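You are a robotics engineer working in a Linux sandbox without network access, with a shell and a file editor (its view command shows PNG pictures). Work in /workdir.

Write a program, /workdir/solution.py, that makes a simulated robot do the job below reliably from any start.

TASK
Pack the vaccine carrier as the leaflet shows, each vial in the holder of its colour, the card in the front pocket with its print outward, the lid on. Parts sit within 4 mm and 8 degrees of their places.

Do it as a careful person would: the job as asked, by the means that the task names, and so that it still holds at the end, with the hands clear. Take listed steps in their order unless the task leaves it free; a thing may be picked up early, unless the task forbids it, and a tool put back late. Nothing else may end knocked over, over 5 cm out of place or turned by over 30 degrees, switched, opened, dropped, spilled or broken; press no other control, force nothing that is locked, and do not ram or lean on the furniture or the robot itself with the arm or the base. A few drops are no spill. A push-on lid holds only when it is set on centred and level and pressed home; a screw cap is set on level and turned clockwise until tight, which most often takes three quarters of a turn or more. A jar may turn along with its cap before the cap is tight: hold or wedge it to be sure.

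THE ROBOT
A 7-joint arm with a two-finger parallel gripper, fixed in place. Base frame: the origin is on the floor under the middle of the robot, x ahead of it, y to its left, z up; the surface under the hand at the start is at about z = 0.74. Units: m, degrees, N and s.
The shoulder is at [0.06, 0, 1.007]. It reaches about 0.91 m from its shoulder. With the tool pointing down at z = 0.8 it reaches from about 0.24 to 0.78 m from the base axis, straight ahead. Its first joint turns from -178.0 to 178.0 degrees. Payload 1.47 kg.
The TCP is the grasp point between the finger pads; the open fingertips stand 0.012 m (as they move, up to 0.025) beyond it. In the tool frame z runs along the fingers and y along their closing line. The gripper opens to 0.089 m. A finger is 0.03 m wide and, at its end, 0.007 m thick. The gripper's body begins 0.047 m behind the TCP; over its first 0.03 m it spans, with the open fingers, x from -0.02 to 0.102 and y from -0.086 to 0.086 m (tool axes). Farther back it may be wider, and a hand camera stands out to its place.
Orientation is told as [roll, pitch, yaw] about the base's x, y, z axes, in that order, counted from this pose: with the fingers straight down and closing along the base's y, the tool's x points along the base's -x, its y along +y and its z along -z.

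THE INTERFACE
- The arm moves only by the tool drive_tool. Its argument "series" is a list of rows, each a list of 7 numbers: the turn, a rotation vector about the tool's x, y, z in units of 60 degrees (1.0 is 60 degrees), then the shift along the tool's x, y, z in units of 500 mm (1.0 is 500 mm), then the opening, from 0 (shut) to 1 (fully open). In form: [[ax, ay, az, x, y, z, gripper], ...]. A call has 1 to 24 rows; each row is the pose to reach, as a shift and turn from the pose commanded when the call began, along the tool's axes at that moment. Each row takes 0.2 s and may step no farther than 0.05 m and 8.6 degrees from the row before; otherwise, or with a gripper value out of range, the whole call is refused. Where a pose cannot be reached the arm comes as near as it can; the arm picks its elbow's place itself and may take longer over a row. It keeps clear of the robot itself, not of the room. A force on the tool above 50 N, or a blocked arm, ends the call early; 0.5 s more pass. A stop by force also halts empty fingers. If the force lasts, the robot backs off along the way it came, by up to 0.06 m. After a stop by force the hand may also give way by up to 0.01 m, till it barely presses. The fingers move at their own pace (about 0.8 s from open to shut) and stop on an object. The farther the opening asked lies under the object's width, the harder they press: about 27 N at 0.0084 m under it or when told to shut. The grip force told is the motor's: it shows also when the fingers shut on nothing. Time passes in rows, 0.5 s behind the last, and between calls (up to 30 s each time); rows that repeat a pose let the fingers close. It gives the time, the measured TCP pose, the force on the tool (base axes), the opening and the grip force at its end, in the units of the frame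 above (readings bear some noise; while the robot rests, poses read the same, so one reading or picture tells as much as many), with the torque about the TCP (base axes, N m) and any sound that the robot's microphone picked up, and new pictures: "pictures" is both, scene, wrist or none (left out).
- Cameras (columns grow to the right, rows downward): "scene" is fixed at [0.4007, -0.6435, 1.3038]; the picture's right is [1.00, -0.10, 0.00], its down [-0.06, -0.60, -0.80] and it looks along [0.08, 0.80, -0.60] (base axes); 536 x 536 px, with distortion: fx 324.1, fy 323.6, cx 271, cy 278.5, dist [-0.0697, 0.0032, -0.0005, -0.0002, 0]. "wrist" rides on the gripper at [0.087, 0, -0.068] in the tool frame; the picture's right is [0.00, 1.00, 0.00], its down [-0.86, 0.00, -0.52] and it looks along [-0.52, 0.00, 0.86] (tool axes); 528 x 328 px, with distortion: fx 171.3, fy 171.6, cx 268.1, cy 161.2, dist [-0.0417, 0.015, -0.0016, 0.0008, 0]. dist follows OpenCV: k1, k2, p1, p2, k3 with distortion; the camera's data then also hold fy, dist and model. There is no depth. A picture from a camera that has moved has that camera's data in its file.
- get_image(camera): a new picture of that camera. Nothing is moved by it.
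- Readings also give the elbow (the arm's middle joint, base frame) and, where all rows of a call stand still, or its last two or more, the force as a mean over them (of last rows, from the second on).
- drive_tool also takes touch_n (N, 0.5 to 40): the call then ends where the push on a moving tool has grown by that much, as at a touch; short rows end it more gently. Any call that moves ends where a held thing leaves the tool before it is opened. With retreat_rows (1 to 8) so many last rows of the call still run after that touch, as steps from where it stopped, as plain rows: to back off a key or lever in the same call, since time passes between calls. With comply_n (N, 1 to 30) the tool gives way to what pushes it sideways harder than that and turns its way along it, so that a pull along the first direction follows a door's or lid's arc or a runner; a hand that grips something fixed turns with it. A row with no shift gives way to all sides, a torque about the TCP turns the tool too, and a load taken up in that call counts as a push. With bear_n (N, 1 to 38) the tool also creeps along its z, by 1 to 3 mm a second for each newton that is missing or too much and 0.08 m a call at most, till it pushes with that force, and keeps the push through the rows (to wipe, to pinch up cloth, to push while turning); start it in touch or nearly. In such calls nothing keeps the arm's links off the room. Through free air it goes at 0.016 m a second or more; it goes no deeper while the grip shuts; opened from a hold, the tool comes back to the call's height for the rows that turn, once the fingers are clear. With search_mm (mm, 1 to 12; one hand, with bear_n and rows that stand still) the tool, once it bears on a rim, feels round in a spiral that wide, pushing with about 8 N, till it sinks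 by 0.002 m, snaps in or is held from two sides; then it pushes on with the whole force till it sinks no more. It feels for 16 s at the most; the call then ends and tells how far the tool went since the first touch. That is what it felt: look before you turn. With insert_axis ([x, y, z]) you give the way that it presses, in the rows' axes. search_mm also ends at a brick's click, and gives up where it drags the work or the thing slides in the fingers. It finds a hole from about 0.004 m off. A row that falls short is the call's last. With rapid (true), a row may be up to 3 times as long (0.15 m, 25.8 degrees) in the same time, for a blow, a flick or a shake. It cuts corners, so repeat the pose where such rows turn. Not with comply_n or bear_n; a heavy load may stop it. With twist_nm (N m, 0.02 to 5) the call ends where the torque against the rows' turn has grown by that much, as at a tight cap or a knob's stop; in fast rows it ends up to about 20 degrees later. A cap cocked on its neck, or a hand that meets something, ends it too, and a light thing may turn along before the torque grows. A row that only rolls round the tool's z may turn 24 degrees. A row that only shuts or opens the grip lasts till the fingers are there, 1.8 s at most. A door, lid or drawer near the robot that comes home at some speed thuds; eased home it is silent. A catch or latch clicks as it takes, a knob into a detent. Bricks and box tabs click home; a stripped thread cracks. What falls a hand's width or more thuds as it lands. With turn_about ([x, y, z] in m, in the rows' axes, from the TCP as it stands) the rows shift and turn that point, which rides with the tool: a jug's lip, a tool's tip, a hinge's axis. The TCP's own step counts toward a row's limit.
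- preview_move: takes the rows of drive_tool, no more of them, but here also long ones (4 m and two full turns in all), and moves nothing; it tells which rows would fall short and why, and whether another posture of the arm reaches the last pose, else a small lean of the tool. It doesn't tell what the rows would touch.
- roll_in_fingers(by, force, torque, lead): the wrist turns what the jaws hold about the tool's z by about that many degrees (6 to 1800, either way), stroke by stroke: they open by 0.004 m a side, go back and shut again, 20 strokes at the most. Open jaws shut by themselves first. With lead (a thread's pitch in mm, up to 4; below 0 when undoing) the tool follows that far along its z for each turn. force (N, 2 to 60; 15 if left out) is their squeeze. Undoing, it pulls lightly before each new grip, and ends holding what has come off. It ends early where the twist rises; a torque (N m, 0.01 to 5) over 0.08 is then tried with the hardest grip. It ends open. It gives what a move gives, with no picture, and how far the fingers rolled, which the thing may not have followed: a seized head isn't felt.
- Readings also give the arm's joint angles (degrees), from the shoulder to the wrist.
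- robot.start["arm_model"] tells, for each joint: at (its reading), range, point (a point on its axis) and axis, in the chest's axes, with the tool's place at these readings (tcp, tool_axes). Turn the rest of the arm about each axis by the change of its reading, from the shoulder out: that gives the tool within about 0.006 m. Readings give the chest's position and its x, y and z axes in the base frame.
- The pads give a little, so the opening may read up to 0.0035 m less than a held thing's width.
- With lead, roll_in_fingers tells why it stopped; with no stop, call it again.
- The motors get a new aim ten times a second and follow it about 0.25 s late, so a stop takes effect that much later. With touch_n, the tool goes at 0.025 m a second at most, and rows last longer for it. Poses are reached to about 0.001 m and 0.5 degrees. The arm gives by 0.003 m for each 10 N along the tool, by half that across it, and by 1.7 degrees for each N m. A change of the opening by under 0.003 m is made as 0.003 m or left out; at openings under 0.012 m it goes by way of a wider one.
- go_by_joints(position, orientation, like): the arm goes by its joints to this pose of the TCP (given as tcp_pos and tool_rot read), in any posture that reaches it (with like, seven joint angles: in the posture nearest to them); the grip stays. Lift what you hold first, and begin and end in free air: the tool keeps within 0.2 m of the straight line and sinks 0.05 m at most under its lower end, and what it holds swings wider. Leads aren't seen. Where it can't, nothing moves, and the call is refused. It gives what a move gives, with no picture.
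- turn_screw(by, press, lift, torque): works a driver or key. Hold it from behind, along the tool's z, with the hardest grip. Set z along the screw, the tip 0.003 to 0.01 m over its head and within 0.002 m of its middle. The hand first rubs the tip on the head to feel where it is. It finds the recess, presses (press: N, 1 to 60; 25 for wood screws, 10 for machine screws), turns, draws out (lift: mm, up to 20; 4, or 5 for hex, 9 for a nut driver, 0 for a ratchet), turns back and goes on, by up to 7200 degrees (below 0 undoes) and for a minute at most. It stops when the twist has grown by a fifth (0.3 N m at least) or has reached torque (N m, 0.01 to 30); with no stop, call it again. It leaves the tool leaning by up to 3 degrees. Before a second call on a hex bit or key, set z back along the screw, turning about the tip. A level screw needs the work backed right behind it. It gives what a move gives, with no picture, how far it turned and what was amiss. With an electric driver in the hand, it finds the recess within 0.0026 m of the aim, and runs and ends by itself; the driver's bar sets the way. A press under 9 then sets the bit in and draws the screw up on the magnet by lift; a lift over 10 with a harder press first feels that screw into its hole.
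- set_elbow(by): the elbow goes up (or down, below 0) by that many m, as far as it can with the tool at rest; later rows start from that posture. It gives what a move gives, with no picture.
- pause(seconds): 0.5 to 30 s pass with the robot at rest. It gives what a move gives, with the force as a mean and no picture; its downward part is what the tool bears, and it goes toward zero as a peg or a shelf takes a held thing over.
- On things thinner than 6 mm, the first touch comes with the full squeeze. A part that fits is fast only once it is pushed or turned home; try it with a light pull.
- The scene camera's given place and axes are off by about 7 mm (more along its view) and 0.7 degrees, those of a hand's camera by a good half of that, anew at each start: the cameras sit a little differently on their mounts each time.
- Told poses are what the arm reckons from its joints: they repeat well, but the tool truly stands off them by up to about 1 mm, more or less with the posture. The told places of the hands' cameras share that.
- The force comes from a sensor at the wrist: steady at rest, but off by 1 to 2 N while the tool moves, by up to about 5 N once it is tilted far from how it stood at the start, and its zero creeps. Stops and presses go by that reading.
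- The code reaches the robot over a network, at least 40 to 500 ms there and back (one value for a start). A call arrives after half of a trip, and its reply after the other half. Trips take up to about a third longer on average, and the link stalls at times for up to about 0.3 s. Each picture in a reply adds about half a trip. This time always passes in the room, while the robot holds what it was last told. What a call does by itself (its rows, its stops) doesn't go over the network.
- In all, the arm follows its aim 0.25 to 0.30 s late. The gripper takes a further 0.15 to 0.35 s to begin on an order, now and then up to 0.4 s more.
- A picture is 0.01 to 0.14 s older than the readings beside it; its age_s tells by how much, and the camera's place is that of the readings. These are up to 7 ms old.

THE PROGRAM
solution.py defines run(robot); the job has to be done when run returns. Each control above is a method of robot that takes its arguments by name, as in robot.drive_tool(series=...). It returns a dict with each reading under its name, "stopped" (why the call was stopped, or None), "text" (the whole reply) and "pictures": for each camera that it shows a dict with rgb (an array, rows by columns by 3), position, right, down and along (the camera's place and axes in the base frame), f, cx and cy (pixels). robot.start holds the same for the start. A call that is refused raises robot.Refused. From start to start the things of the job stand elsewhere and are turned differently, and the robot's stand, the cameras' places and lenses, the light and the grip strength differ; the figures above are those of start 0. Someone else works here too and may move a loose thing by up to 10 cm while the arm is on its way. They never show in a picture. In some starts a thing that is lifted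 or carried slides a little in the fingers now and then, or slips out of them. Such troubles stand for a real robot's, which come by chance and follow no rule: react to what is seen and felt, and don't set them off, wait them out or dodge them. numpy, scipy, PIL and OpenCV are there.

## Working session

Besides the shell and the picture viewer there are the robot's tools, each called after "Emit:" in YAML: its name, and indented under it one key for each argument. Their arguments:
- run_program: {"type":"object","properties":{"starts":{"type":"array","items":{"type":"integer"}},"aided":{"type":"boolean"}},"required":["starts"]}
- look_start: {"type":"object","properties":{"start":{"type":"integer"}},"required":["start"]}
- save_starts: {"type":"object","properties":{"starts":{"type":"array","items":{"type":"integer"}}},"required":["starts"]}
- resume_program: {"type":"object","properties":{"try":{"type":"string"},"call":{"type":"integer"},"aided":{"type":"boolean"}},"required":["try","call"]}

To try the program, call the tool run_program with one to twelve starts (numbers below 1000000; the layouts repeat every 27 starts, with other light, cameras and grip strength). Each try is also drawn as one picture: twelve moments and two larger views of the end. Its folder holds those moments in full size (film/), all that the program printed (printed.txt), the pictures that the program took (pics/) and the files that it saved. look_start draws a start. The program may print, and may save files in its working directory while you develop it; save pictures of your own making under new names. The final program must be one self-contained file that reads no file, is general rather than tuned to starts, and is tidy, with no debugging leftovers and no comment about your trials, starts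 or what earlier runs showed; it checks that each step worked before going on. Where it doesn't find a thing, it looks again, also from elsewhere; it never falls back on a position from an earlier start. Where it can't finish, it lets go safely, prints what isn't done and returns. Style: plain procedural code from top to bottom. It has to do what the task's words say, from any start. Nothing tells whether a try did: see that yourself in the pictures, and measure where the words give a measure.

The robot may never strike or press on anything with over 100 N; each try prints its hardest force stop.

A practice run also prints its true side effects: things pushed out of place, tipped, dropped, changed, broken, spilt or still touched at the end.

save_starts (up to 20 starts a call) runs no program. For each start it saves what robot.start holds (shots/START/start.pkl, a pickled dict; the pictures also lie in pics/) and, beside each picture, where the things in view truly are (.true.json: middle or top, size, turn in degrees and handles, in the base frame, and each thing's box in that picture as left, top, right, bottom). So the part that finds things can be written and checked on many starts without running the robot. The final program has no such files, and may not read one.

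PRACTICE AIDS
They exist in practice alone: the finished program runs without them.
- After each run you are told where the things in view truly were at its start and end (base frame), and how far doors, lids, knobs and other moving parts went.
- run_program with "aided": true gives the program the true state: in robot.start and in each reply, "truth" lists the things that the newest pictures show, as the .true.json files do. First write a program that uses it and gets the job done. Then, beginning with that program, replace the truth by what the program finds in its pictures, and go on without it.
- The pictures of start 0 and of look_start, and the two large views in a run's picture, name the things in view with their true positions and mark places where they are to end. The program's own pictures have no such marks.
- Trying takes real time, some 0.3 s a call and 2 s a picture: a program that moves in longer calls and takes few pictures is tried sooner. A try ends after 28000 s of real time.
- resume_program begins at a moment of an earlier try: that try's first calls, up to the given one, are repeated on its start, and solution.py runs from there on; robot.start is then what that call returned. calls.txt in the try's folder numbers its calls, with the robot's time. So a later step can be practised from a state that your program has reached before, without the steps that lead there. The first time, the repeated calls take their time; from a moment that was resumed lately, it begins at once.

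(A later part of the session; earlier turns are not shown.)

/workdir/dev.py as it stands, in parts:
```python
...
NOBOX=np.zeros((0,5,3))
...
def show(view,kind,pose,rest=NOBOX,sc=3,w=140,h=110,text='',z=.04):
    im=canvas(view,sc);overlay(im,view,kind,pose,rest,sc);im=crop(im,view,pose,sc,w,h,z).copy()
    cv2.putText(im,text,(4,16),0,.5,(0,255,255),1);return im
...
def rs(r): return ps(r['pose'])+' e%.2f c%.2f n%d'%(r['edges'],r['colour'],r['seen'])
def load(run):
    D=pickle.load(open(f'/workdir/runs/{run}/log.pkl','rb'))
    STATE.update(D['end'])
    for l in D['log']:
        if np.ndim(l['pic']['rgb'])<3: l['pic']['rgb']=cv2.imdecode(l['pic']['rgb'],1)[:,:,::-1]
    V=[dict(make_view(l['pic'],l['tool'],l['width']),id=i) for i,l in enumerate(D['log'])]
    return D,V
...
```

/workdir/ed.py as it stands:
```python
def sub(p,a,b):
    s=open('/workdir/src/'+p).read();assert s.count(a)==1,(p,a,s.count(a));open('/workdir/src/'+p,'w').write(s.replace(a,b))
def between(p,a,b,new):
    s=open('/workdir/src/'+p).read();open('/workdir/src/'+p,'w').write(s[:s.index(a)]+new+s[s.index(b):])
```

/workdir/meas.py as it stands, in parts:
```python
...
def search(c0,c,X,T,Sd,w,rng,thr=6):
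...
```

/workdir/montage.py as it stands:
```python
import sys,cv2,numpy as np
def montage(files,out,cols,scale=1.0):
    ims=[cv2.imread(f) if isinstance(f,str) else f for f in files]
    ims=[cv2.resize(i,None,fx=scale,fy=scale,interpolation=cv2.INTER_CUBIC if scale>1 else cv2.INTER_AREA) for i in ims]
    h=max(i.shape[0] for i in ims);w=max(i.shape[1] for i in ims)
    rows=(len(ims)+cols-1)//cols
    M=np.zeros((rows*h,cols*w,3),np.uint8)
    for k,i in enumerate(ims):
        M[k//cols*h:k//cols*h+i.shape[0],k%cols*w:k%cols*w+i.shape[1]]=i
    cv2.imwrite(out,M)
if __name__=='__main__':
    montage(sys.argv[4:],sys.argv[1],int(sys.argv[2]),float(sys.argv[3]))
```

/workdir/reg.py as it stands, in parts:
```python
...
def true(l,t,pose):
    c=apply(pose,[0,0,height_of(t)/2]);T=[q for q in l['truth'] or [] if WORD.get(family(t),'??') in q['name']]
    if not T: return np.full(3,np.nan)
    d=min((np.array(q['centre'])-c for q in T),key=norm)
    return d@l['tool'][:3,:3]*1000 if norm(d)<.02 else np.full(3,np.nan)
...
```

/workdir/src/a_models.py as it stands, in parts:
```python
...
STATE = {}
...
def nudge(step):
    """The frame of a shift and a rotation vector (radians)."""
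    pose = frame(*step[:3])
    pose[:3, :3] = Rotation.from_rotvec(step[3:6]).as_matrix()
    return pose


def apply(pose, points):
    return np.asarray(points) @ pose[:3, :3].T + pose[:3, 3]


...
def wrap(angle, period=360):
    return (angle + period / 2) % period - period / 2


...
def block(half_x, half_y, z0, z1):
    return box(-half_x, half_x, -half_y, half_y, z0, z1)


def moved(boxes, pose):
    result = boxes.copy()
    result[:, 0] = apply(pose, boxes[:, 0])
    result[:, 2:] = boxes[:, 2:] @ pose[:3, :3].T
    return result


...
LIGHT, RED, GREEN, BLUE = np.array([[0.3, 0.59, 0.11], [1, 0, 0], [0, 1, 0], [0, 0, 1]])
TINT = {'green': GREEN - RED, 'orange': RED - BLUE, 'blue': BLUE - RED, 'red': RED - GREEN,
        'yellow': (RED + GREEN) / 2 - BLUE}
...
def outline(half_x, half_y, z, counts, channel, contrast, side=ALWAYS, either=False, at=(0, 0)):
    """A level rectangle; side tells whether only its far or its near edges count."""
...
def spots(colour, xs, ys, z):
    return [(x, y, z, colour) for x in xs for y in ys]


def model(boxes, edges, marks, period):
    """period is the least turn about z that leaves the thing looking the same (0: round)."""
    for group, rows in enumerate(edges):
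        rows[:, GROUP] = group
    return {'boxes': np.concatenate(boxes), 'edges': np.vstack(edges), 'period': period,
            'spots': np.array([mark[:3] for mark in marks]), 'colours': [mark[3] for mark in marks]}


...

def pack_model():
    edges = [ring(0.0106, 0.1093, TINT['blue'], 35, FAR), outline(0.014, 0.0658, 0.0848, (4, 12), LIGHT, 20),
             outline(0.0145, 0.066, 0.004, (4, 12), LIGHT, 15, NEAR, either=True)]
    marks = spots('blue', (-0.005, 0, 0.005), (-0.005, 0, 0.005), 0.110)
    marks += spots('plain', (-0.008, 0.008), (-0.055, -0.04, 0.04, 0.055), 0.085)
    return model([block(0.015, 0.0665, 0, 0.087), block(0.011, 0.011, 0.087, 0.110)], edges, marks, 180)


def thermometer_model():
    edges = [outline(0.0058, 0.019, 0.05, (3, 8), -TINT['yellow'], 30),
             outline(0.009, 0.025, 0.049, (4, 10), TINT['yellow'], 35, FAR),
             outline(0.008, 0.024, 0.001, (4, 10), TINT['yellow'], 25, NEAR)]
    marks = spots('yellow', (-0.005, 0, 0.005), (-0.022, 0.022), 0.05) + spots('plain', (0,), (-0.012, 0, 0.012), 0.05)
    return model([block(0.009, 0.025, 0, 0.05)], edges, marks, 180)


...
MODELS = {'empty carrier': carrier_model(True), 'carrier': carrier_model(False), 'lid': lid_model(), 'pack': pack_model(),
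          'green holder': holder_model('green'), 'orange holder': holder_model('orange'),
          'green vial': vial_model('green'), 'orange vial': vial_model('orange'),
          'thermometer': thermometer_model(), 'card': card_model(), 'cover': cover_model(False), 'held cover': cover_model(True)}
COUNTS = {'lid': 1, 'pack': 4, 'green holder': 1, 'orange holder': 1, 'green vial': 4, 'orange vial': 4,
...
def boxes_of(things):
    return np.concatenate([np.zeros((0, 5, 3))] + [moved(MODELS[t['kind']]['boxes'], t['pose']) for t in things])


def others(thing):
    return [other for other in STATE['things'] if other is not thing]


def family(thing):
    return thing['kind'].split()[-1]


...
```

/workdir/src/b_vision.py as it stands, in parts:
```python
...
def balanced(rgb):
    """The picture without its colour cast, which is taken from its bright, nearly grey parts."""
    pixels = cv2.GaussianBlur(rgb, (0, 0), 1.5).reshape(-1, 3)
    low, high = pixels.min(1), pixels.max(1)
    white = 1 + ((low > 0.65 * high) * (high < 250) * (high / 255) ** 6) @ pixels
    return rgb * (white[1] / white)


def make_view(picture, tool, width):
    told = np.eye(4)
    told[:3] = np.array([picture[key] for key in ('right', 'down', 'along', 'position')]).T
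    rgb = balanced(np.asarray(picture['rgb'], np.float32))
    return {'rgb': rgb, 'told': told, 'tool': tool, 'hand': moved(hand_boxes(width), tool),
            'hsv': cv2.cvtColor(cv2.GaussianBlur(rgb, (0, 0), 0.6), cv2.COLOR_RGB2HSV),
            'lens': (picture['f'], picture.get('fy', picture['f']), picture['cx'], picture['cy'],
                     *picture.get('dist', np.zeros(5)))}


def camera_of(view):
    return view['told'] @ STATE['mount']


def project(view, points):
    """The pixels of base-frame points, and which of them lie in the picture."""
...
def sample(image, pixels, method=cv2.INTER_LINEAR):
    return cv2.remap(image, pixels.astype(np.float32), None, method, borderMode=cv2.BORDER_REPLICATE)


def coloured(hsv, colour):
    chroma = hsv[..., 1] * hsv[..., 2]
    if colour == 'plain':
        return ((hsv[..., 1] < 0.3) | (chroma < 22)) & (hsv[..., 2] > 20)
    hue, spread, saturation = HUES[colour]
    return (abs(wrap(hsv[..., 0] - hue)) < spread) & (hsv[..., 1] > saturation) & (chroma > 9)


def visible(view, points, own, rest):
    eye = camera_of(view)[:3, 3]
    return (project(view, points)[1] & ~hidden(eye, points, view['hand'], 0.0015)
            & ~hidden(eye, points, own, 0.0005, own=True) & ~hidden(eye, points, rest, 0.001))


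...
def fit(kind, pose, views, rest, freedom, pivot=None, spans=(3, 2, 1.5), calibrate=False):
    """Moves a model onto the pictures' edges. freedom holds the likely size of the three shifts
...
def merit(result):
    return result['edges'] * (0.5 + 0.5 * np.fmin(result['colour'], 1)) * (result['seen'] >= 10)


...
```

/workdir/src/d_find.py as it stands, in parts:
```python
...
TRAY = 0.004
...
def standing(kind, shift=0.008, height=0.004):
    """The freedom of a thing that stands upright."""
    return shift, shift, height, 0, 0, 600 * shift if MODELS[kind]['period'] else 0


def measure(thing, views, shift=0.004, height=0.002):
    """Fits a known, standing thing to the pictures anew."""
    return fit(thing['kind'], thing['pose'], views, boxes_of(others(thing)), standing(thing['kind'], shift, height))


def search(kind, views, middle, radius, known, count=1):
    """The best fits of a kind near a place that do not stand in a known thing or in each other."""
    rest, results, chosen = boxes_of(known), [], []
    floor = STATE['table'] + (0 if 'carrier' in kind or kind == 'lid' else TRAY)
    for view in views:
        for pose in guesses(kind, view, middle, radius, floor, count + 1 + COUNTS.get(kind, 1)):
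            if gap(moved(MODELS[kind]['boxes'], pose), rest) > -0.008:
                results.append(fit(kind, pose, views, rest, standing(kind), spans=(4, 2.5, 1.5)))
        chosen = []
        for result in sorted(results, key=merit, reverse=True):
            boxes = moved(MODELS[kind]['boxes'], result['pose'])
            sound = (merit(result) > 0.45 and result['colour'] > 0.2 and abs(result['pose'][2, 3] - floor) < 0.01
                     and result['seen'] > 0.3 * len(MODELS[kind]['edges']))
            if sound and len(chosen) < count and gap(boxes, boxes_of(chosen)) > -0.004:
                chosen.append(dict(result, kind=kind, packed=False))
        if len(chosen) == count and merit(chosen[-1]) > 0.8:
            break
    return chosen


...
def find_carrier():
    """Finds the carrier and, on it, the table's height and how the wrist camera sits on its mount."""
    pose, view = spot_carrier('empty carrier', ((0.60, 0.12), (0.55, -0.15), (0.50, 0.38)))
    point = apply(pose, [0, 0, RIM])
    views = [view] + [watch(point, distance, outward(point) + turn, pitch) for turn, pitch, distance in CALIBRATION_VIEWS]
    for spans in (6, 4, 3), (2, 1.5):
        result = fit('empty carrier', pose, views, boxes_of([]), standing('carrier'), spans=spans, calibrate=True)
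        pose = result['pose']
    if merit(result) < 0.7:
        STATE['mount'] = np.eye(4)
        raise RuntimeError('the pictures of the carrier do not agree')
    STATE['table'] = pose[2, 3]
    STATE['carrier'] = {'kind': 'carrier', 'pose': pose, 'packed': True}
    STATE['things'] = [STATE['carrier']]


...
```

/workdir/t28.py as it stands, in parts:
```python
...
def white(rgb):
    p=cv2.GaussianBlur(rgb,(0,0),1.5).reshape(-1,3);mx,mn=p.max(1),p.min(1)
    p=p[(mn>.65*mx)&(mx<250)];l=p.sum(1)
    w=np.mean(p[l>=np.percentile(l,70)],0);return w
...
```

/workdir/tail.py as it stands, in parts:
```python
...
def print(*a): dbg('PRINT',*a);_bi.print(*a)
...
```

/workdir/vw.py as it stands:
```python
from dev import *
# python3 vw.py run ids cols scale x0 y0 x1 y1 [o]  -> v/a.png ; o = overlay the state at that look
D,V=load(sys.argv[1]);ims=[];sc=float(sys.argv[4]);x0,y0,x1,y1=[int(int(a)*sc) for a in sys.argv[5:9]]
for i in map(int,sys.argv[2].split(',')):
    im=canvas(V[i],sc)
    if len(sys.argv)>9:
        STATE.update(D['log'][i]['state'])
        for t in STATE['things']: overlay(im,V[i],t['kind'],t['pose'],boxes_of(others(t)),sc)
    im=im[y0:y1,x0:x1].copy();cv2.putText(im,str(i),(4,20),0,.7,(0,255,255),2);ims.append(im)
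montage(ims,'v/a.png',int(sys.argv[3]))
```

```bash
cd /workdir && cat reg.py; cat > t42.py <<'E'
from dev import *
import collections
# hue/sat/value of the spots of known things
for run in sys.argv[1:]:
    D,V=load(run);H=collections.defaultdict(list)
    for l,v in zip(D['log'],V):
        STATE.update(l['state'])
        for t in STATE['things']:
            s=MODELS[t['kind']];p=apply(t['pose'],s['spots'])
            if norm(p[0]-camera_of(v)[:3,3])>.36: continue
            if t['kind']=='card' and apply(inv(t['pose']),camera_of(v)[:3,3])[0]>-.03: continue
            sh=visible(v,p,moved(s['boxes'],t['pose']),boxes_of(others(t)))
            hsv=sample(v['hsv'],project(v,p)[0][None],cv2.INTER_NEAREST)[0]
            for k in np.flatnonzero(sh): H[t['kind'],s['colours'][k]].append(hsv[k])
    print(run,'gain',np.round(V[8]['rgb'].reshape(-1,3).max(0)/255,2))
    for k,h in sorted(H.items()):
        h=np.array(h);h[:,0]=wrap(h[:,0]-120)+120
        print(' ',k,len(h),'ok %.2f'%coloured(h,k[1]).mean(),'h',np.percentile(h[:,0],[5,50,95]).round(),'s',np.percentile(h[:,1],[5,50,95]).round(2),'v',np.percentile(h[:,2],[5,50,95]).round())
E
python3 t42.py 045_start2037 045_start2042 045_start2038
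```

```text
# regression of the close view before picking and of the held fit, over logged runs
from dev import *
import collections
rng=np.random.default_rng(0);R=collections.defaultdict(list)
WORD={'pack':'pack','vial':'capped','holder':'holder','thermometer':'thermo','lid':'lid'}
def true(l,t,pose):
    c=apply(pose,[0,0,height_of(t)/2]);T=[q for q in l['truth'] or [] if WORD.get(family(t),'??') in q['name']]
    if not T: return np.full(3,np.nan)
    d=min((np.array(q['centre'])-c for q in T),key=norm)
    return d@l['tool'][:3,:3]*1000 if norm(d)<.02 else np.full(3,np.nan)
for run in [p.split('/')[1] for a in sys.argv[1:] for p in sorted(glob.glob(f'runs/{a}_*/log.pkl'))]:
    D,V=load(run)
    for i,l in enumerate(D['log']):
        STATE.update(l['state'])
        if l['who']=='pick':
            t=min([t for t in STATE['things'] if not t['packed'] and t.get('grip')],key=lambda t:norm(t['pose'][:2,3]-l['tool'][:2,3]))
            r=measure(t,[V[i]]);r2=measure(t,V[i-1:i+1]);a=rng.uniform(0,6.3);d=rng.uniform(.03,.06)
            keep=t['pose'];t['pose']=frame(d*np.cos(a),d*np.sin(a))@keep;g=measure(t,[V[i]]);free=gap(boxes_of([t]),boxes_of(others(t)))>0;t['pose']=keep
            R['close',family(t)].append((merit(r),f'{run[1:3]}:{run[9:]}:{i}',*true(l,t,r2['pose'])))
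            if free: R['ghost',family(t)].append((-merit(g),f'{run[1:3]}:{run[9:]}:{i}',0,0,0))
        if l['who']=='put/line_up' and family(STATE['held']) in('holder','thermometer'):
            t=STATE['held'];STATE['tool']=l['tool'];STATE['reply']={'width':l['width']};r=fit_held(t,V[i])
            R['held',family(t)].append((merit(r),f'{run[1:3]}:{run[9:]}:{i}',*true(l,t,r['pose'])))
for k in sorted(R):
    v=sorted(R[k]);e=np.array([x[2:] for x in v],float)
    print(k,len(v),'med %.2f'%v[len(v)//2][0],' '.join('%.2f(%s)'%x[:2] for x in v[:5]),*(['rms',np.sqrt(np.nanmean(e**2,0)).round(2),'max',np.nanmax(abs(e),0).round(1)] if k[0]!='ghost' and np.isfinite(e).any() else []))
045_start2037 gain [0.97 1.   1.08]
  ('card', 'plain') 45 ok 1.00 h [ 81. 181. 230.] s [0.01 0.02 0.06] v [251. 254. 263.]
  ('card', 'red') 120 ok 0.92 h [ 8. 13. 18.] s [0.23 0.39 0.54] v [214. 225. 242.]
  ('carrier', 'blue') 243 ok 0.98 h [207. 215. 217.] s [0.48 0.66 0.71] v [188. 264. 279.]
  ('cover', 'plain') 96 ok 1.00 h [212. 223. 235.] s [0.05 0.11 0.13] v [266. 276. 281.]
  ('green holder', 'green') 109 ok 0.97 h [127. 132. 143.] s [0.25 0.43 0.51] v [125. 198. 253.]
  ('green vial', 'green') 1296 ok 1.00 h [130. 132. 138.] s [0.27 0.44 0.52] v [185. 221. 253.]
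  ('lid', 'blue') 131 ok 1.00 h [214. 215. 216.] s [0.68 0.7  0.71] v [220. 246. 267.]
  ('lid', 'plain') 131 ok 1.00 h [175. 222. 224.] s [0.06 0.11 0.13] v [256. 275. 279.]
  ('orange holder', 'orange') 179 ok 0.44 h [24. 43. 61.] s [0.4  0.59 0.77] v [205. 244. 250.]
  ('orange vial', 'orange') 340 ok 0.14 h [23. 50. 63.] s [0.43 0.56 0.69] v [131. 245. 253.]
  ('pack', 'blue') 846 ok 0.99 h [215. 219. 220.] s [0.44 0.68 0.74] v [176. 239. 275.]
  ('pack', 'plain') 703 ok 1.00 h [221. 223. 228.] s [0.06 0.11 0.13] v [267. 275. 280.]
  ('thermometer', 'plain') 45 ok 1.00 h [153. 213. 226.] s [0.03 0.07 0.1 ] v [221. 260. 272.]
  ('thermometer', 'yellow') 90 ok 0.03 h [62. 67. 74.] s [0.13 0.25 0.35] v [250. 252. 254.]
045_start2042 gain [0.98 1.   1.03]
  ('card', 'plain') 39 ok 1.00 h [59. 66. 78.] s [0.04 0.1  0.13] v [244. 251. 254.]
  ('card', 'red') 104 ok 1.00 h [ 5.  9. 13.] s [0.35 0.5  0.6 ] v [204. 217. 235.]
  ('carrier', 'blue') 333 ok 0.98 h [206. 214. 217.] s [0.42 0.64 0.72] v [174. 239. 264.]
  ('cover', 'plain') 84 ok 1.00 h [205. 218. 272.] s [0.01 0.02 0.05] v [227. 253. 262.]
  ('green holder', 'green') 340 ok 1.00 h [130. 134. 138.] s [0.27 0.38 0.5 ] v [135. 216. 250.]
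  ('green vial', 'green') 1092 ok 1.00 h [130. 133. 135.] s [0.28 0.42 0.51] v [172. 210. 247.]
  ('lid', 'blue') 96 ok 1.00 h [213. 214. 215.] s [0.65 0.68 0.7 ] v [208. 230. 253.]
  ('lid', 'plain') 108 ok 1.00 h [ 40. 212. 214.] s [0.02 0.05 0.06] v [247. 260. 264.]
  ('orange holder', 'orange') 342 ok 0.63 h [24. 38. 54.] s [0.38 0.61 0.76] v [196. 247. 252.]
  ('orange vial', 'orange') 574 ok 0.29 h [23. 45. 58.] s [0.4  0.58 0.7 ] v [166. 248. 252.]
  ('pack', 'blue') 954 ok 0.95 h [216. 218. 220.] s [0.38 0.64 0.73] v [162. 228. 262.]
  ('pack', 'plain') 896 ok 1.00 h [208. 214. 220.] s [0.03 0.05 0.07] v [257. 262. 264.]
  ('thermometer', 'plain') 39 ok 1.00 h [ 75. 110. 208.] s [0.01 0.03 0.08] v [193. 244. 258.]
  ('thermometer', 'yellow') 73 ok 0.44 h [58. 66. 82.] s [0.05 0.25 0.46] v [242. 251. 254.]
045_start2038 gain [1.04 1.   1.04]
  ('card', 'plain') 9 ok 1.00 h [45. 47. 51.] s [0.15 0.18 0.22] v [180. 203. 223.]
  ('card', 'red') 24 ok 1.00 h [ 5. 10. 15.] s [0.41 0.51 0.75] v [128. 152. 171.]
  ('carrier', 'blue') 347 ok 1.00 h [213. 214. 216.] s [0.48 0.62 0.73] v [133. 176. 232.]
  ('cover', 'plain') 145 ok 1.00 h [-16. 172. 281.] s [0.   0.01 0.04] v [142. 184. 204.]
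  ('green holder', 'green') 289 ok 1.00 h [115. 131. 134.] s [0.27 0.39 0.53] v [ 58. 144. 207.]
  ('green vial', 'green') 963 ok 0.98 h [126. 131. 135.] s [0.25 0.43 0.62] v [ 52. 158. 206.]
  ('lid', 'blue') 123 ok 1.00 h [214. 215. 216.] s [0.65 0.71 0.74] v [126. 160. 192.]
  ('lid', 'plain') 127 ok 1.00 h [ -4.  56. 283.] s [0.   0.02 0.05] v [200. 232. 264.]
  ('orange holder', 'orange') 286 ok 1.00 h [23. 26. 32.] s [0.52 0.7  0.82] v [108. 192. 248.]
  ('orange vial', 'orange') 1108 ok 0.98 h [23. 30. 35.] s [0.5  0.72 0.82] v [ 87. 228. 263.]
  ('pack', 'blue') 823 ok 0.98 h [217. 219. 221.] s [0.45 0.63 0.76] v [ 87. 160. 209.]
  ('pack', 'plain') 557 ok 1.00 h [-40. 206. 269.] s [0.02 0.05 0.08] v [ 84. 246. 264.]
  ('thermometer', 'plain') 42 ok 1.00 h [64. 74. 89.] s [0.08 0.14 0.24] v [ 70. 162. 219.]
  ('thermometer', 'yellow') 80 ok 0.95 h [40. 49. 52.] s [0.47 0.61 0.91] v [ 37. 213. 241.]
```

```bash
cd /workdir && grep LOOK runs/045_start2037/dbg.txt | sed -n 7,13p | cut -c1-120; python3 vw.py 045_start2037 6,7,10,21 2 1.5 0 0 528 328
```

```text
LOOK 6 survey/views_from/watch call 16 [0.365, -0.218, 1.027, 89.5, 10.0, -0.2] q [-47, -26, 14, 133, -3, 66, 57]
LOOK 7 survey/views_from/watch call 18 [0.553, -0.175, 1.016, 160.1, 20.0, 0.0] q [-32, -5, 12, 121, 2, 44, -1]
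LOOK 8 survey/views_from/watch call 20 [0.443, 0.413, 1.014, 227.5, 19.9, 0.3] q [1, 4, 47, 113, -4, 45, 3]
LOOK 9 survey/views_from/watch call 22 [0.584, 0.321, 1.006, 211.6, 24.9, 0.0] q [-7, 13, 42, 107, -14, 39, 9]
LOOK 10 survey/views_from/watch call 24 [0.573, -0.259, 0.984, 153.3, 35.0, 0.0] q [-37, 1, 10, 128, 0, 16, 0]
LOOK 11 survey/views_from/watch call 26 [0.327, -0.34, 1.03, 86.2, 4.9, 0.0] q [-53, -12, 3, 120, -3, 68, 44]
LOOK 12 survey/views_from/watch call 29 [0.445, -0.066, 1.027, 256.9, 9.9, 0.2] q [-11, -17, -4, 125, 9, 72, -94]
```

View /workdir/v/a.png

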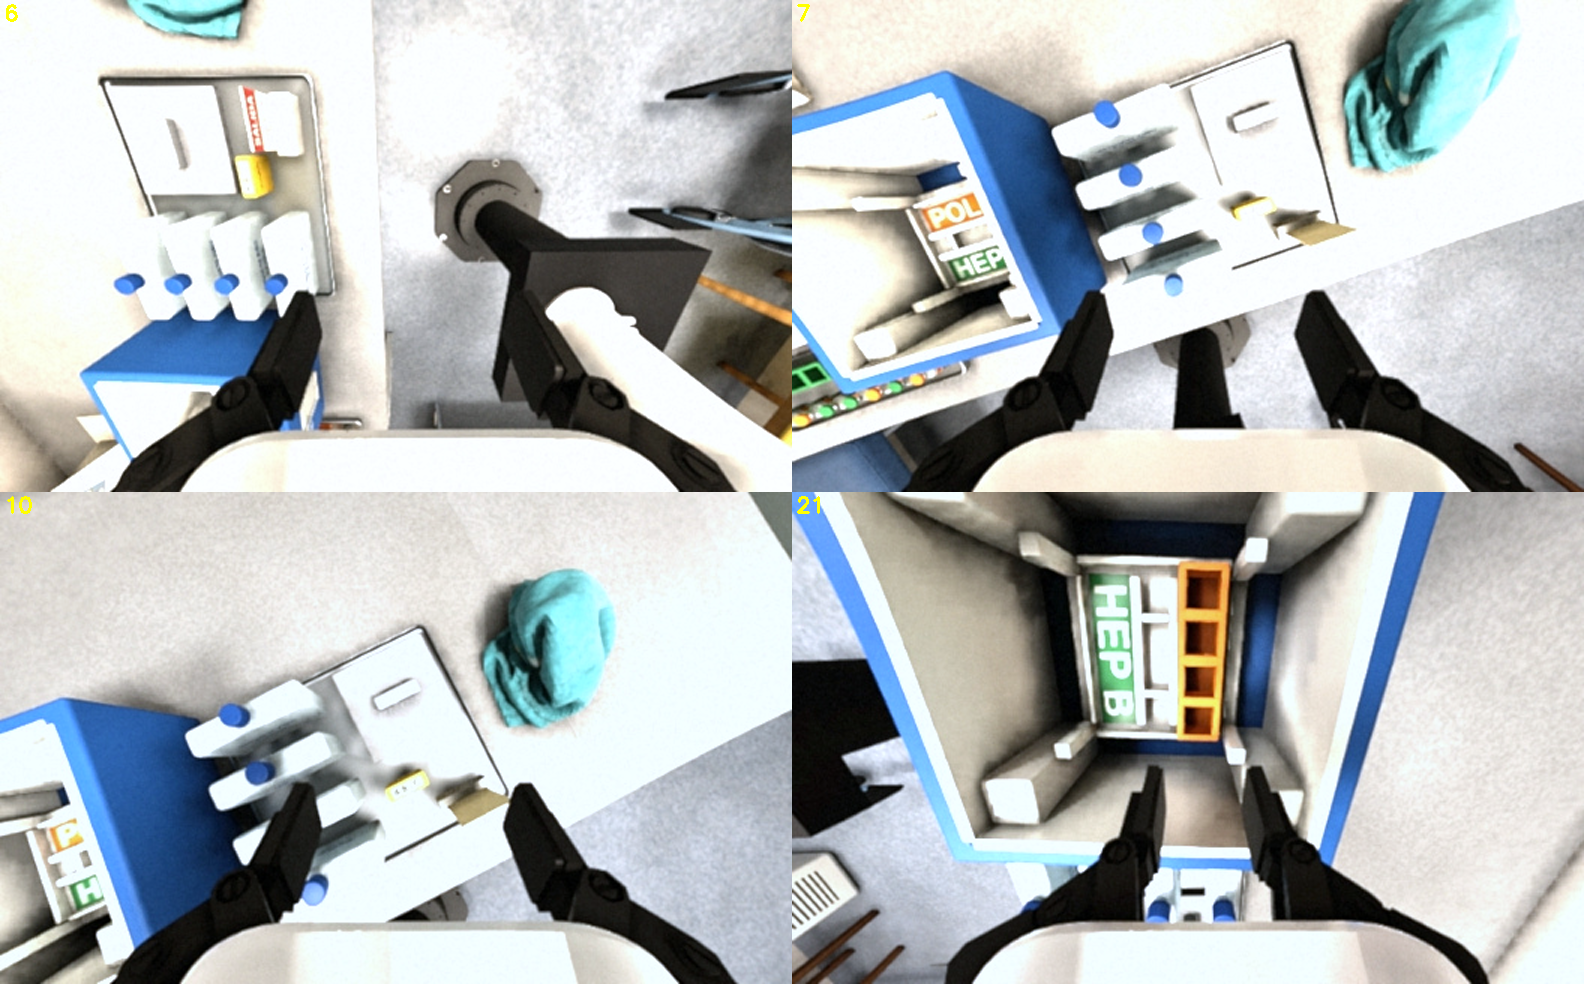

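```bash
cd /workdir && python3 - <<'E'
from ed import *
sub('b_vision.py',"return rgb * (white[1] / white)","return rgb * (white.max() / white)")
sub('b_vision.py',"cv2.cvtColor(cv2.GaussianBlur(rgb, (0, 0), 0.6), cv2.COLOR_RGB2HSV)","cv2.cvtColor(cv2.GaussianBlur(rgb.clip(0, 255), (0, 0), 0.6), cv2.COLOR_RGB2HSV)")
sub('b_vision.py',"""def coloured(hsv, colour):
    chroma = hsv[..., 1] * hsv[..., 2]
""",'''def coloured(hsv, colour):
    """Which pixels show the colour; where the picture is burnt out, colours pale and shift in hue."""
    chroma, burnt = hsv[..., 1] * hsv[..., 2], hsv[..., 2] > 240
''')
sub('b_vision.py',"return (abs(wrap(hsv[..., 0] - hue)) < spread) & (hsv[..., 1] > saturation) & (chroma > 9)",
 "return (abs(wrap(hsv[..., 0] - hue)) < spread + 22 * burnt) & (hsv[..., 1] > saturation / (1 + burnt)) & (chroma > 9)")
E
python3 t42.py 045_start2037 045_start2042 | cut -c1-110; cat > t43.py <<'E'
from dev import *
rng=np.random.default_rng(1)
SCH={'old':((6,4,3),(2,1.5)),'a':((12,9,7,5),(5,4,3),(2,1.5)),'b':((9,7,6),(6,4,3),(3,2,1.5)),'c':((16,12,9),(7,5,4),(3,2,1.5))}
res={k:[] for k in SCH}
for run in ['045_start2041','045_start2037','042_start1019','042_start1022','043_start2016','045_start2038','045_start2032']:
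    D,V=load(run);V=V[:6];true=D['end']['mount']
    for trial in range(7):
        extra=np.eye(4) if trial==0 else true@nudge(rng.normal(size=6)*2*np.array([.0023,.0023,.0045,.0045,.0045,.005]))
        W=[dict(v,told=v['told']@extra) for v in V]
        STATE.update(mount=np.eye(4),table=.74,things=[])
        r0=search('empty carrier',W[:1],np.array([.6,.12,.74]),.25,[])
        if not r0: print(run,trial,'not spotted');continue
        for k,s in SCH.items():
            STATE['mount']=np.eye(4);pose=r0[0]['pose']
            for spans in s:
                r=fit('empty carrier',pose,W,NOBOX,standing('carrier'),spans=spans,calibrate=True);pose=r['pose']
            res[k].append(round(float(merit(r)),2))
            if trial==0 and run[-4:]=='2041': print(k,rs(r),np.round(STATE['mount'][:3,3]*1000,1),np.round(Rotation.from_matrix(STATE['mount'][:3,:3]).as_rotvec(degrees=True),1))
for k,v in res.items(): print(k,sum(x<.7 for x in v),len(v),sorted(v)[:12])
E
python3 t43.py
```

```text
045_start2037 gain [1.   1.03 1.12]
  ('card', 'plain') 45 ok 1.00 h [ 68. 144. 199.] s [0.   0.01 0.03] v [253. 255. 255.]
  ('card', 'red') 120 ok 0.97 h [ 8. 13. 18.] s [0.23 0.39 0.54] v [218. 228. 245.]
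  ('carrier', 'blue') 243 ok 1.00 h [198. 213. 217.] s [0.42 0.64 0.71] v [194. 255. 255.]
  ('cover', 'plain') 96 ok 1.00 h [180. 180. 200.] s [0.   0.   0.01] v [255. 255. 255.]
  ('green holder', 'green') 109 ok 1.00 h [127. 132. 146.] s [0.23 0.43 0.51] v [129. 202. 255.]
  ('green vial', 'green') 1296 ok 1.00 h [130. 132. 140.] s [0.25 0.44 0.52] v [191. 229. 255.]
  ('lid', 'blue') 131 ok 1.00 h [212. 214. 216.] s [0.66 0.7  0.71] v [228. 254. 255.]
  ('lid', 'plain') 131 ok 1.00 h [160. 180. 180.] s [0.   0.   0.01] v [255. 255. 255.]
  ('orange holder', 'orange') 179 ok 0.98 h [24. 43. 60.] s [0.4  0.59 0.77] v [212. 253. 255.]
  ('orange vial', 'orange') 340 ok 1.00 h [23. 50. 60.] s [0.42 0.56 0.69] v [135. 254. 255.]
  ('pack', 'blue') 846 ok 1.00 h [208. 218. 220.] s [0.38 0.67 0.74] v [182. 245. 255.]
  ('pack', 'plain') 703 ok 1.00 h [180. 180. 180.] s [0.   0.   0.01] v [255. 255. 255.]
  ('thermometer', 'plain') 45 ok 1.00 h [117. 180. 194.] s [0.   0.01 0.03] v [226. 254. 255.]
  ('thermometer', 'yellow') 90 ok 0.92 h [60. 62. 67.] s [0.12 0.23 0.34] v [254. 255. 255.]
045_start2042 gain [1.   1.02 1.05]
  ('card', 'plain') 39 ok 1.00 h [58. 61. 65.] s [0.04 0.1  0.13] v [247. 254. 255.]
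  ('card', 'red') 104 ok 1.00 h [ 5.  9. 13.] s [0.35 0.5  0.6 ] v [208. 221. 240.]
  ('carrier', 'blue') 333 ok 1.00 h [202. 214. 217.] s [0.39 0.64 0.72] v [178. 244. 255.]
  ('cover', 'plain') 84 ok 1.00 h [180. 216. 279.] s [0.   0.01 0.02] v [233. 255. 255.]
  ('green holder', 'green') 340 ok 1.00 h [130. 134. 138.] s [0.26 0.38 0.5 ] v [136. 219. 253.]
  ('green vial', 'green') 1092 ok 1.00 h [130. 133. 136.] s [0.28 0.42 0.51] v [176. 215. 251.]
  ('lid', 'blue') 96 ok 1.00 h [213. 214. 215.] s [0.65 0.68 0.7 ] v [212. 235. 254.]
  ('lid', 'plain') 108 ok 1.00 h [ 40. 180. 181.] s [0.   0.   0.05] v [253. 255. 255.]
  ('orange holder', 'orange') 342 ok 1.00 h [24. 38. 54.] s [0.38 0.61 0.76] v [199. 253. 255.]
  ('orange vial', 'orange') 574 ok 1.00 h [23. 45. 58.] s [0.4  0.58 0.7 ] v [171. 254. 255.]
  ('pack', 'blue') 954 ok 1.00 h [213. 218. 220.] s [0.37 0.64 0.73] v [166. 233. 255.]
  ('pack', 'plain') 896 ok 1.00 h [180. 180. 181.] s [0.   0.   0.01] v [255. 255. 255.]
  ('thermometer', 'plain') 39 ok 1.00 h [ 72.  93. 180.] s [0.   0.02 0.08] v [197. 246. 255.]
  ('thermometer', 'yellow') 73 ok 0.74 h [58. 63. 75.] s [0.04 0.25 0.45] v [247. 254. 255.]
old (0.6941 0.1525 0.7411 y-2.3 t0.0) e0.62 c0.88 n860 [-5.6  6.7  1.8] [-0.4  0.2 -0.2]
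a (0.6926 0.1536 0.7390 y-2.6 t0.0) e0.97 c1.00 n864 [-7.   4.3  4.2] [-0.7  0.   0. ]
b (0.6926 0.1536 0.7390 y-2.6 t0.0) e0.97 c1.00 n864 [-7.   4.3  4.2] [-0.7  0.   0. ]
c (0.6926 0.1536 0.7390 y-2.6 t0.0) e0.97 c1.00 n864 [-7.   4.3  4.2] [-0.7  0.   0. ]
045_start2037 6 not spotted
042_start1019 5 not spotted
042_start1022 3 not spotted
043_start2016 3 not spotted
045_start2038 1 not spotted
045_start2038 2 not spotted
045_start2038 4 not spotted
045_start2038 5 not spotted
045_start2032 4 not spotted
old 9 40 [0.22, 0.24, 0.26, 0.31, 0.34, 0.43, 0.47, 0.52, 0.58, 0.86, 0.86, 0.86]
a 1 40 [0.24, 0.86, 0.86, 0.86, 0.86, 0.86, 0.86, 0.94, 0.94, 0.94, 0.94, 0.94]
b 2 40 [0.25, 0.34, 0.86, 0.86, 0.86, 0.86, 0.86, 0.86, 0.94, 0.94, 0.94, 0.94]
c 1 40 [0.43, 0.86, 0.86, 0.86, 0.86, 0.86, 0.86, 0.94, 0.94, 0.94, 0.94, 0.94]
```

```bash
cd /workdir && python3 - <<'E'
from ed import *
sub('d_find.py',"""    floor = STATE['table'] + (0 if 'carrier' in kind or kind == 'lid' else TRAY)
""","""    floor = STATE['table'] + (0 if 'carrier' in kind or kind == 'lid' else TRAY)
    doubt = 0.03 if kind == 'empty carrier' else 0.01
""")
sub('d_find.py',"abs(result['pose'][2, 3] - floor) < 0.01","abs(result['pose'][2, 3] - floor) < doubt")
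sub('d_find.py',"for spans in (6, 4, 3), (2, 1.5):","for spans in (16, 12, 9), (9, 7, 5), (5, 4, 3), (2, 1.5):")
E
sed -i "s/^SCH=.*/SCH={'d':((16,12,9),(9,7,5),(5,4,3),(2,1.5))}/" t43.py; python3 t43.py
```

```text
d (0.6926 0.1536 0.7390 y-2.6 t0.0) e0.97 c1.00 n864 [-7.   4.3  4.2] [-0.7  0.   0. ]
042_start1022 3 not spotted
043_start2016 3 not spotted
d 0 47 [0.78, 0.86, 0.86, 0.86, 0.86, 0.86, 0.86, 0.86, 0.94, 0.94, 0.94, 0.94]
```

```bash
cd /workdir && grep -n -B4 -A2 "fell short" runs/045_start2042/dbg.txt | cut -c1-250; echo; grep -n -B8 -A6 "vial slipped" runs/045_start2035/dbg.txt | cut -c1-200; python3 - <<'E'
from dev import *
D,V=load('045_start2035')
last=None
for i,l in enumerate(D['log']):
    for t in l['truth'] or []:
        if 'capped' in t['name'] and t['tilt']>30 and t['centre']!=last: print(i,{k:v for k,v in t.items() if k in('centre','yaw','tilt')});last=t['centre']
E
```

```text
279-LOOK 121 put/line_up call 355 [0.636, 0.054, 0.964, 152.7, 10.2, -0.1] q [5, 15, 2, 101, -8, 56, 38]
280-  TRUTH orange vial orange-capped vial tool-frame diff [0.4, 0.1, -0.3] tilt 1 w 0.0176
281-  fit track_carrier carrier [121] (0.6037 0.0966 0.7398 y2.5 t0.0) e0.84 c1.00 n85 d [0.4, -0.1, 0.0] [0.0, 0.0, 0.0]
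282-  drive 357 {} t 815.0 stop  err 0.0097 [0.6391, 0.0541, 0.8984] F [-1.9, -0.3, 12.6] w 0.0176 [5.7, 19.1, 1.5, 106.7, -9.0, 45.6, 40.2]
283:PRINT Setback: the arm fell short of its goal.
284-  drive 358 {} t 817.2 stop  err 0.0093 [0.6381, 0.054, 0.9668] F [-0.2, 0.3, -0.1] w 0.0176 [5.6, 15.1, 1.9, 100.3, -7.4, 56.5, 38.3]
285:PRINT Setback: the arm fell short of its goal.
286-  drive 361 {'touch_n': 4} t 829.3 stop  err 0.0006 [0.4231, 0.349, 0.8898] F [-0.1, 0.3, 0.2] w 0.0176 
287-  drive 362 {'touch_n': 4} t 834.2 stop  err 0.0004 [0.4228, 0.3483, 0.8172] F [0.1, 0.4, 0.2] w 0.0176 

188-PLAN green vial effort 1.0 [0.485, 0.471, 0.808, 240.0, 10.0, 0.0] [0.613, 0.168, 0.853, 269.401, 10.0, -0.0]
189-LOOK 48 pick/watch call 219 [0.46, 0.427, 0.929, 239.7, 10.3, -0.1] q [-4, 29, 58, 104, -28, 53, 5]
190-  fit refit green vial [48] (0.4871 0.4747 0.7448 y0.0 t0.0) e0.84 c1.00 n32 d [-0.2, 0.1, -0.1] [0.0, 0.0, 0.0]
191-LOOK 49 pick call 224 [0.485, 0.471, 0.844, 240.1, 10.0, -0.3] q [9, 44, 48, 94, -38, 49, 10]
192-  fit pick green vial [49] (0.4875 0.4751 0.7449 y0.0 t0.0) e0.91 c1.00 n47 d [0.4, 0.4, 0.1] [0.0, 0.0, 0.0]
193-  fit refit green vial [48, 49] (0.4872 0.4747 0.7436 y0.0 t0.0) e0.90 c1.00 n79 d [0.1, -0.0, -1.2] [0.0, 0.0, 0.0]
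194-  drive 226 {'touch_n': 4} t 416.8 stop  err 0.0008 [0.4844, 0.4713, 0.8077] F [-0.4, -0.4, 0.6] w 0.0304 
195-  drive 228 {} t 420.4 stop stopped in row 7: the held thing left the tool; the commande err 0.0964 [0.4845, 0.4709, 0.8809] F [-0.3, -0.6, 0.2] w 0.0053 
196:PRINT Setback: the green vial slipped out of the fingers.
197-LOOK 50 next_part/survey/views_from/watch call 231 [0.433, 0.414, 0.946, 227.9, 19.9, 0.0] q [-12, 12, 62, 120, -18, 35, 12]
198-LOOK 51 next_part/survey/views_from/watch call 233 [0.317, 0.486, 0.958, 167.4, 10.1, 0.0] q [24, 20, 49, 101, -27, 67, 94]
199-LOOK 52 next_part/survey/views_from/watch call 235 [0.519, 0.434, 0.958, 308.0, 10.0, 0.1] q [1, 51, 68, 72, -37, 80, -66]
200-  search green vial [50, 51, 52] 
201-LOOK 53 next_part/survey/views_from/watch call 238 [0.35, -0.128, 1.028, 100.0, 9.9, 0.1] q [-149, 46, 146, 138, -34, 83, 90]
202-UNWIND
50 {'centre': [0.512, 0.46, 0.755], 'yaw': -123.0, 'tilt': 90}
```

```bash
cd /workdir && python3 vw.py 045_start2035 50,51,52 3 4 200 70 330 200
```

```text
(no output)
```

View /workdir/v/a.png

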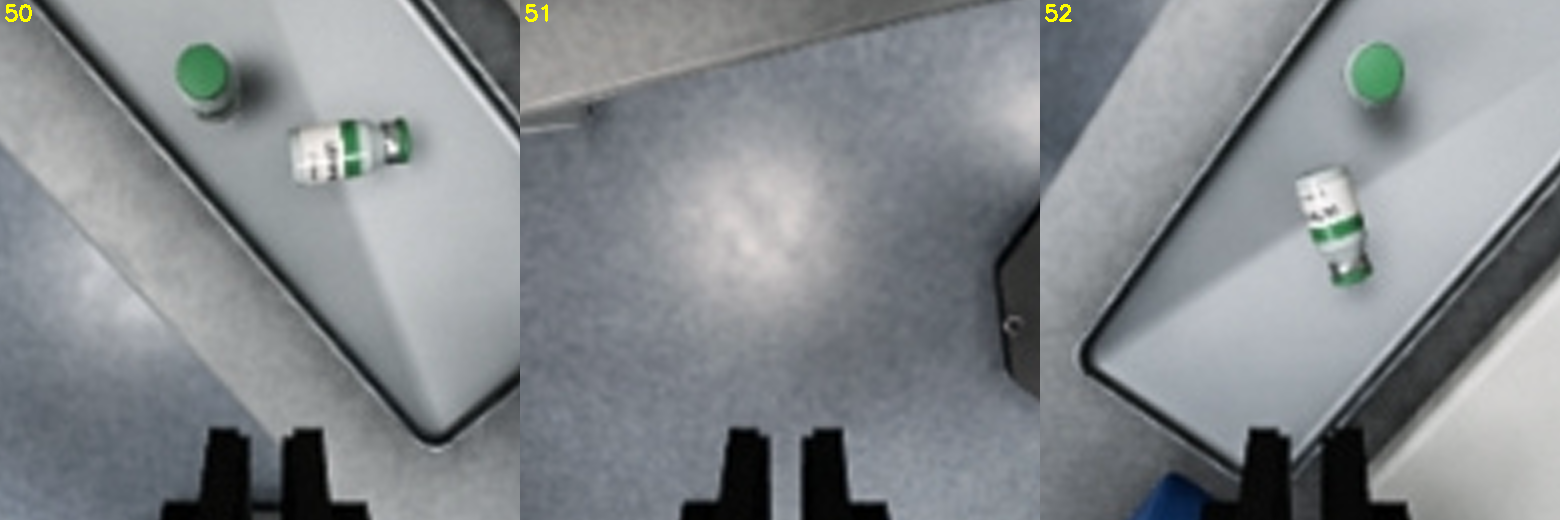

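```bash
cd /workdir && python3 - <<'E'
from dev import *
seen=set()
for r in ('044_start2025','044_start2027','045_start2035'):
    D=pickle.load(open(f'runs/{r}/log.pkl','rb'))
    for l in D['log']:
        for t in l['truth'] or []:
            if 'tray' in t['name'] and (r,t['name']) not in seen: seen.add((r,t['name']));print(r,{k:v for k,v in t.items() if k in('name','centre','size')})
E
python3 - <<'E'
from ed import *
sub('a_models.py','''def pack_model():''','''def fallen_vial_model(colour):
    """A vial on its side, with its cap toward x."""
    edges = [outline(0.0034, 0.008, 0.021, (0, 5), TINT[colour], 30, at=(0.001, 0)),
             outline(0.002, 0.006, 0.019, (0, 4), TINT[colour], 25, at=(0.0215, 0)),
             outline(0.015, 0.011, 0.011, (8, 0), LIGHT, 15, either=True, at=(-0.008, 0))]
    marks = spots(colour, (0.001, 0.0215), (-0.004, 0, 0.004), 0.020) + spots('plain', (-0.018, -0.009), (-0.004, 0.004), 0.021)
    return model([block(0.0235, 0.011, 0, 0.022)], edges, marks, 360)


def pack_model():''')
sub('a_models.py','''          'thermometer': thermometer_model(),''','''          'fallen green vial': fallen_vial_model('green'), 'fallen orange vial': fallen_vial_model('orange'),
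          'thermometer': thermometer_model(),''')
sub('a_models.py',"return thing['kind'].split()[-1]","return thing['kind'].replace('green ', '').replace('orange ', '')")
E
cat > t44.py <<'E'
from dev import *
D,V=load('045_start2035');STATE.update(D['log'][52]['state'])
t=time.time();R=search('fallen green vial',V[50:53],np.array([.54,.42,.74]),.16,STATE['things']);print([rs(r) for r in R],time.time()-t)
print([rs(r) for r in search('fallen orange vial',V[50:53],np.array([.54,.42,.74]),.16,STATE['things'])])
for v in V[50:53]: print(rs(measure(R[0],[v])))
print('standing ones, unknown:',[rs(r) for r in search('fallen green vial',V[50:53],np.array([.54,.5,.74]),.2,STATE['things'][:1],4)])
montage([show(v,'fallen green vial',R[0]['pose'],sc=7,w=60,h=50,z=.01) for v in V[50:53]],'v/a.png',3)
E
python3 t44.py
```

```text
['(0.5126 0.4586 0.7436 y-32.7 t0.0) e0.80 c1.00 n75'] 0.2509593963623047
[]
(0.5126 0.4586 0.7433 y-32.7 t0.0) e0.85 c1.00 n34
(0.5126 0.4586 0.7439 y-33.8 t0.0) e1.00 c1.00 n7
(0.5128 0.4589 0.7438 y-32.0 t0.0) e0.76 c1.00 n34
standing ones, unknown: ['(0.5126 0.4586 0.7436 y-32.7 t0.0) e0.80 c1.00 n75']
```

View /workdir/v/a.png

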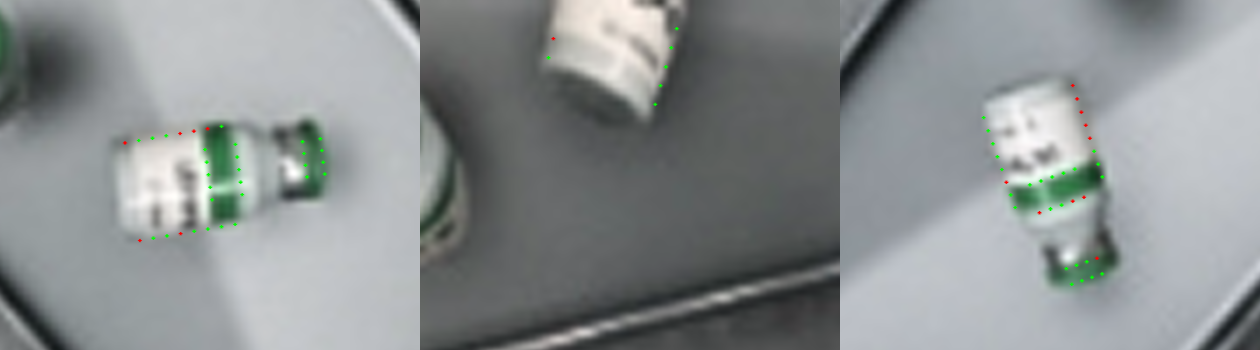

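```bash
cd /workdir && python3 - <<'E'
import glob,json,pickle
seen=set()
for f in glob.glob('shots/*/pics/*.true.json')+glob.glob('runs/0[0-2]*/pics/*.true.json'):
    T=json.load(open(f));T=T['things'] if isinstance(T,dict) else T
    for t in T:
        if 'tray' in t['name'] and t['name'] not in seen: seen.add(t['name']);print(f,{k:v for k,v in t.items() if k in('name','centre','size')})
for f in sorted(glob.glob('runs/04[2-5]*/log.pkl')):
    for l in pickle.load(open(f,'rb'))['log']:
        for t in l['truth'] or []:
            if 'tray' in t['name'] and t['name'] not in seen: seen.add(t['name']);print(f,t)
E
cat exp13.py | head -30
```

```text
runs/042_start2004/log.pkl {'name': 'vial tray', 'centre': [0.455, 0.56, 0.746], 'size': [0.32, 0.12, 0.013], 'yaw': -90.0, 'tilt': 0, 'foot_top_z': [0.74, 0.753]}
runs/042_start2004/log.pkl {'name': 'coolant tray', 'centre': [0.565, -0.065, 0.757], 'size': [0.32, 0.27, 0.034], 'yaw': -90.0, 'tilt': 0, 'foot_top_z': [0.74, 0.774]}


def experiment(robot):
    begin(robot);persist(find_carrier);persist(survey)
    kind,place=leaflet_steps()[17];pl=dict(place,base=STATE['carrier'])
    spot=loose('lid')[0]['pose']
    for dx,dy in (0.02,0.05),(0.04,0.01):
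        try:
            free_hand();t=next_part(kind,pl)
            if norm((t['pose']-spot)[:2,3])<.03:
                far=frame(dx,dy)@spot;t['grip']=choose(t,place_in({'pose':far},0,0,0,(0,180),.06)) or t['grip']
                pick(t);t['origin']=frame(dx,dy)@t['origin'];put_back(t);forget(t)
        except RuntimeError as e: print('failed',e)
        survey();t=loose('lid')[0];print('before',ps(inv(spot)@t['pose']))
        pull_nearer(t,spot);survey();print('after',ps(inv(spot)@loose('lid')[0]['pose']))
```

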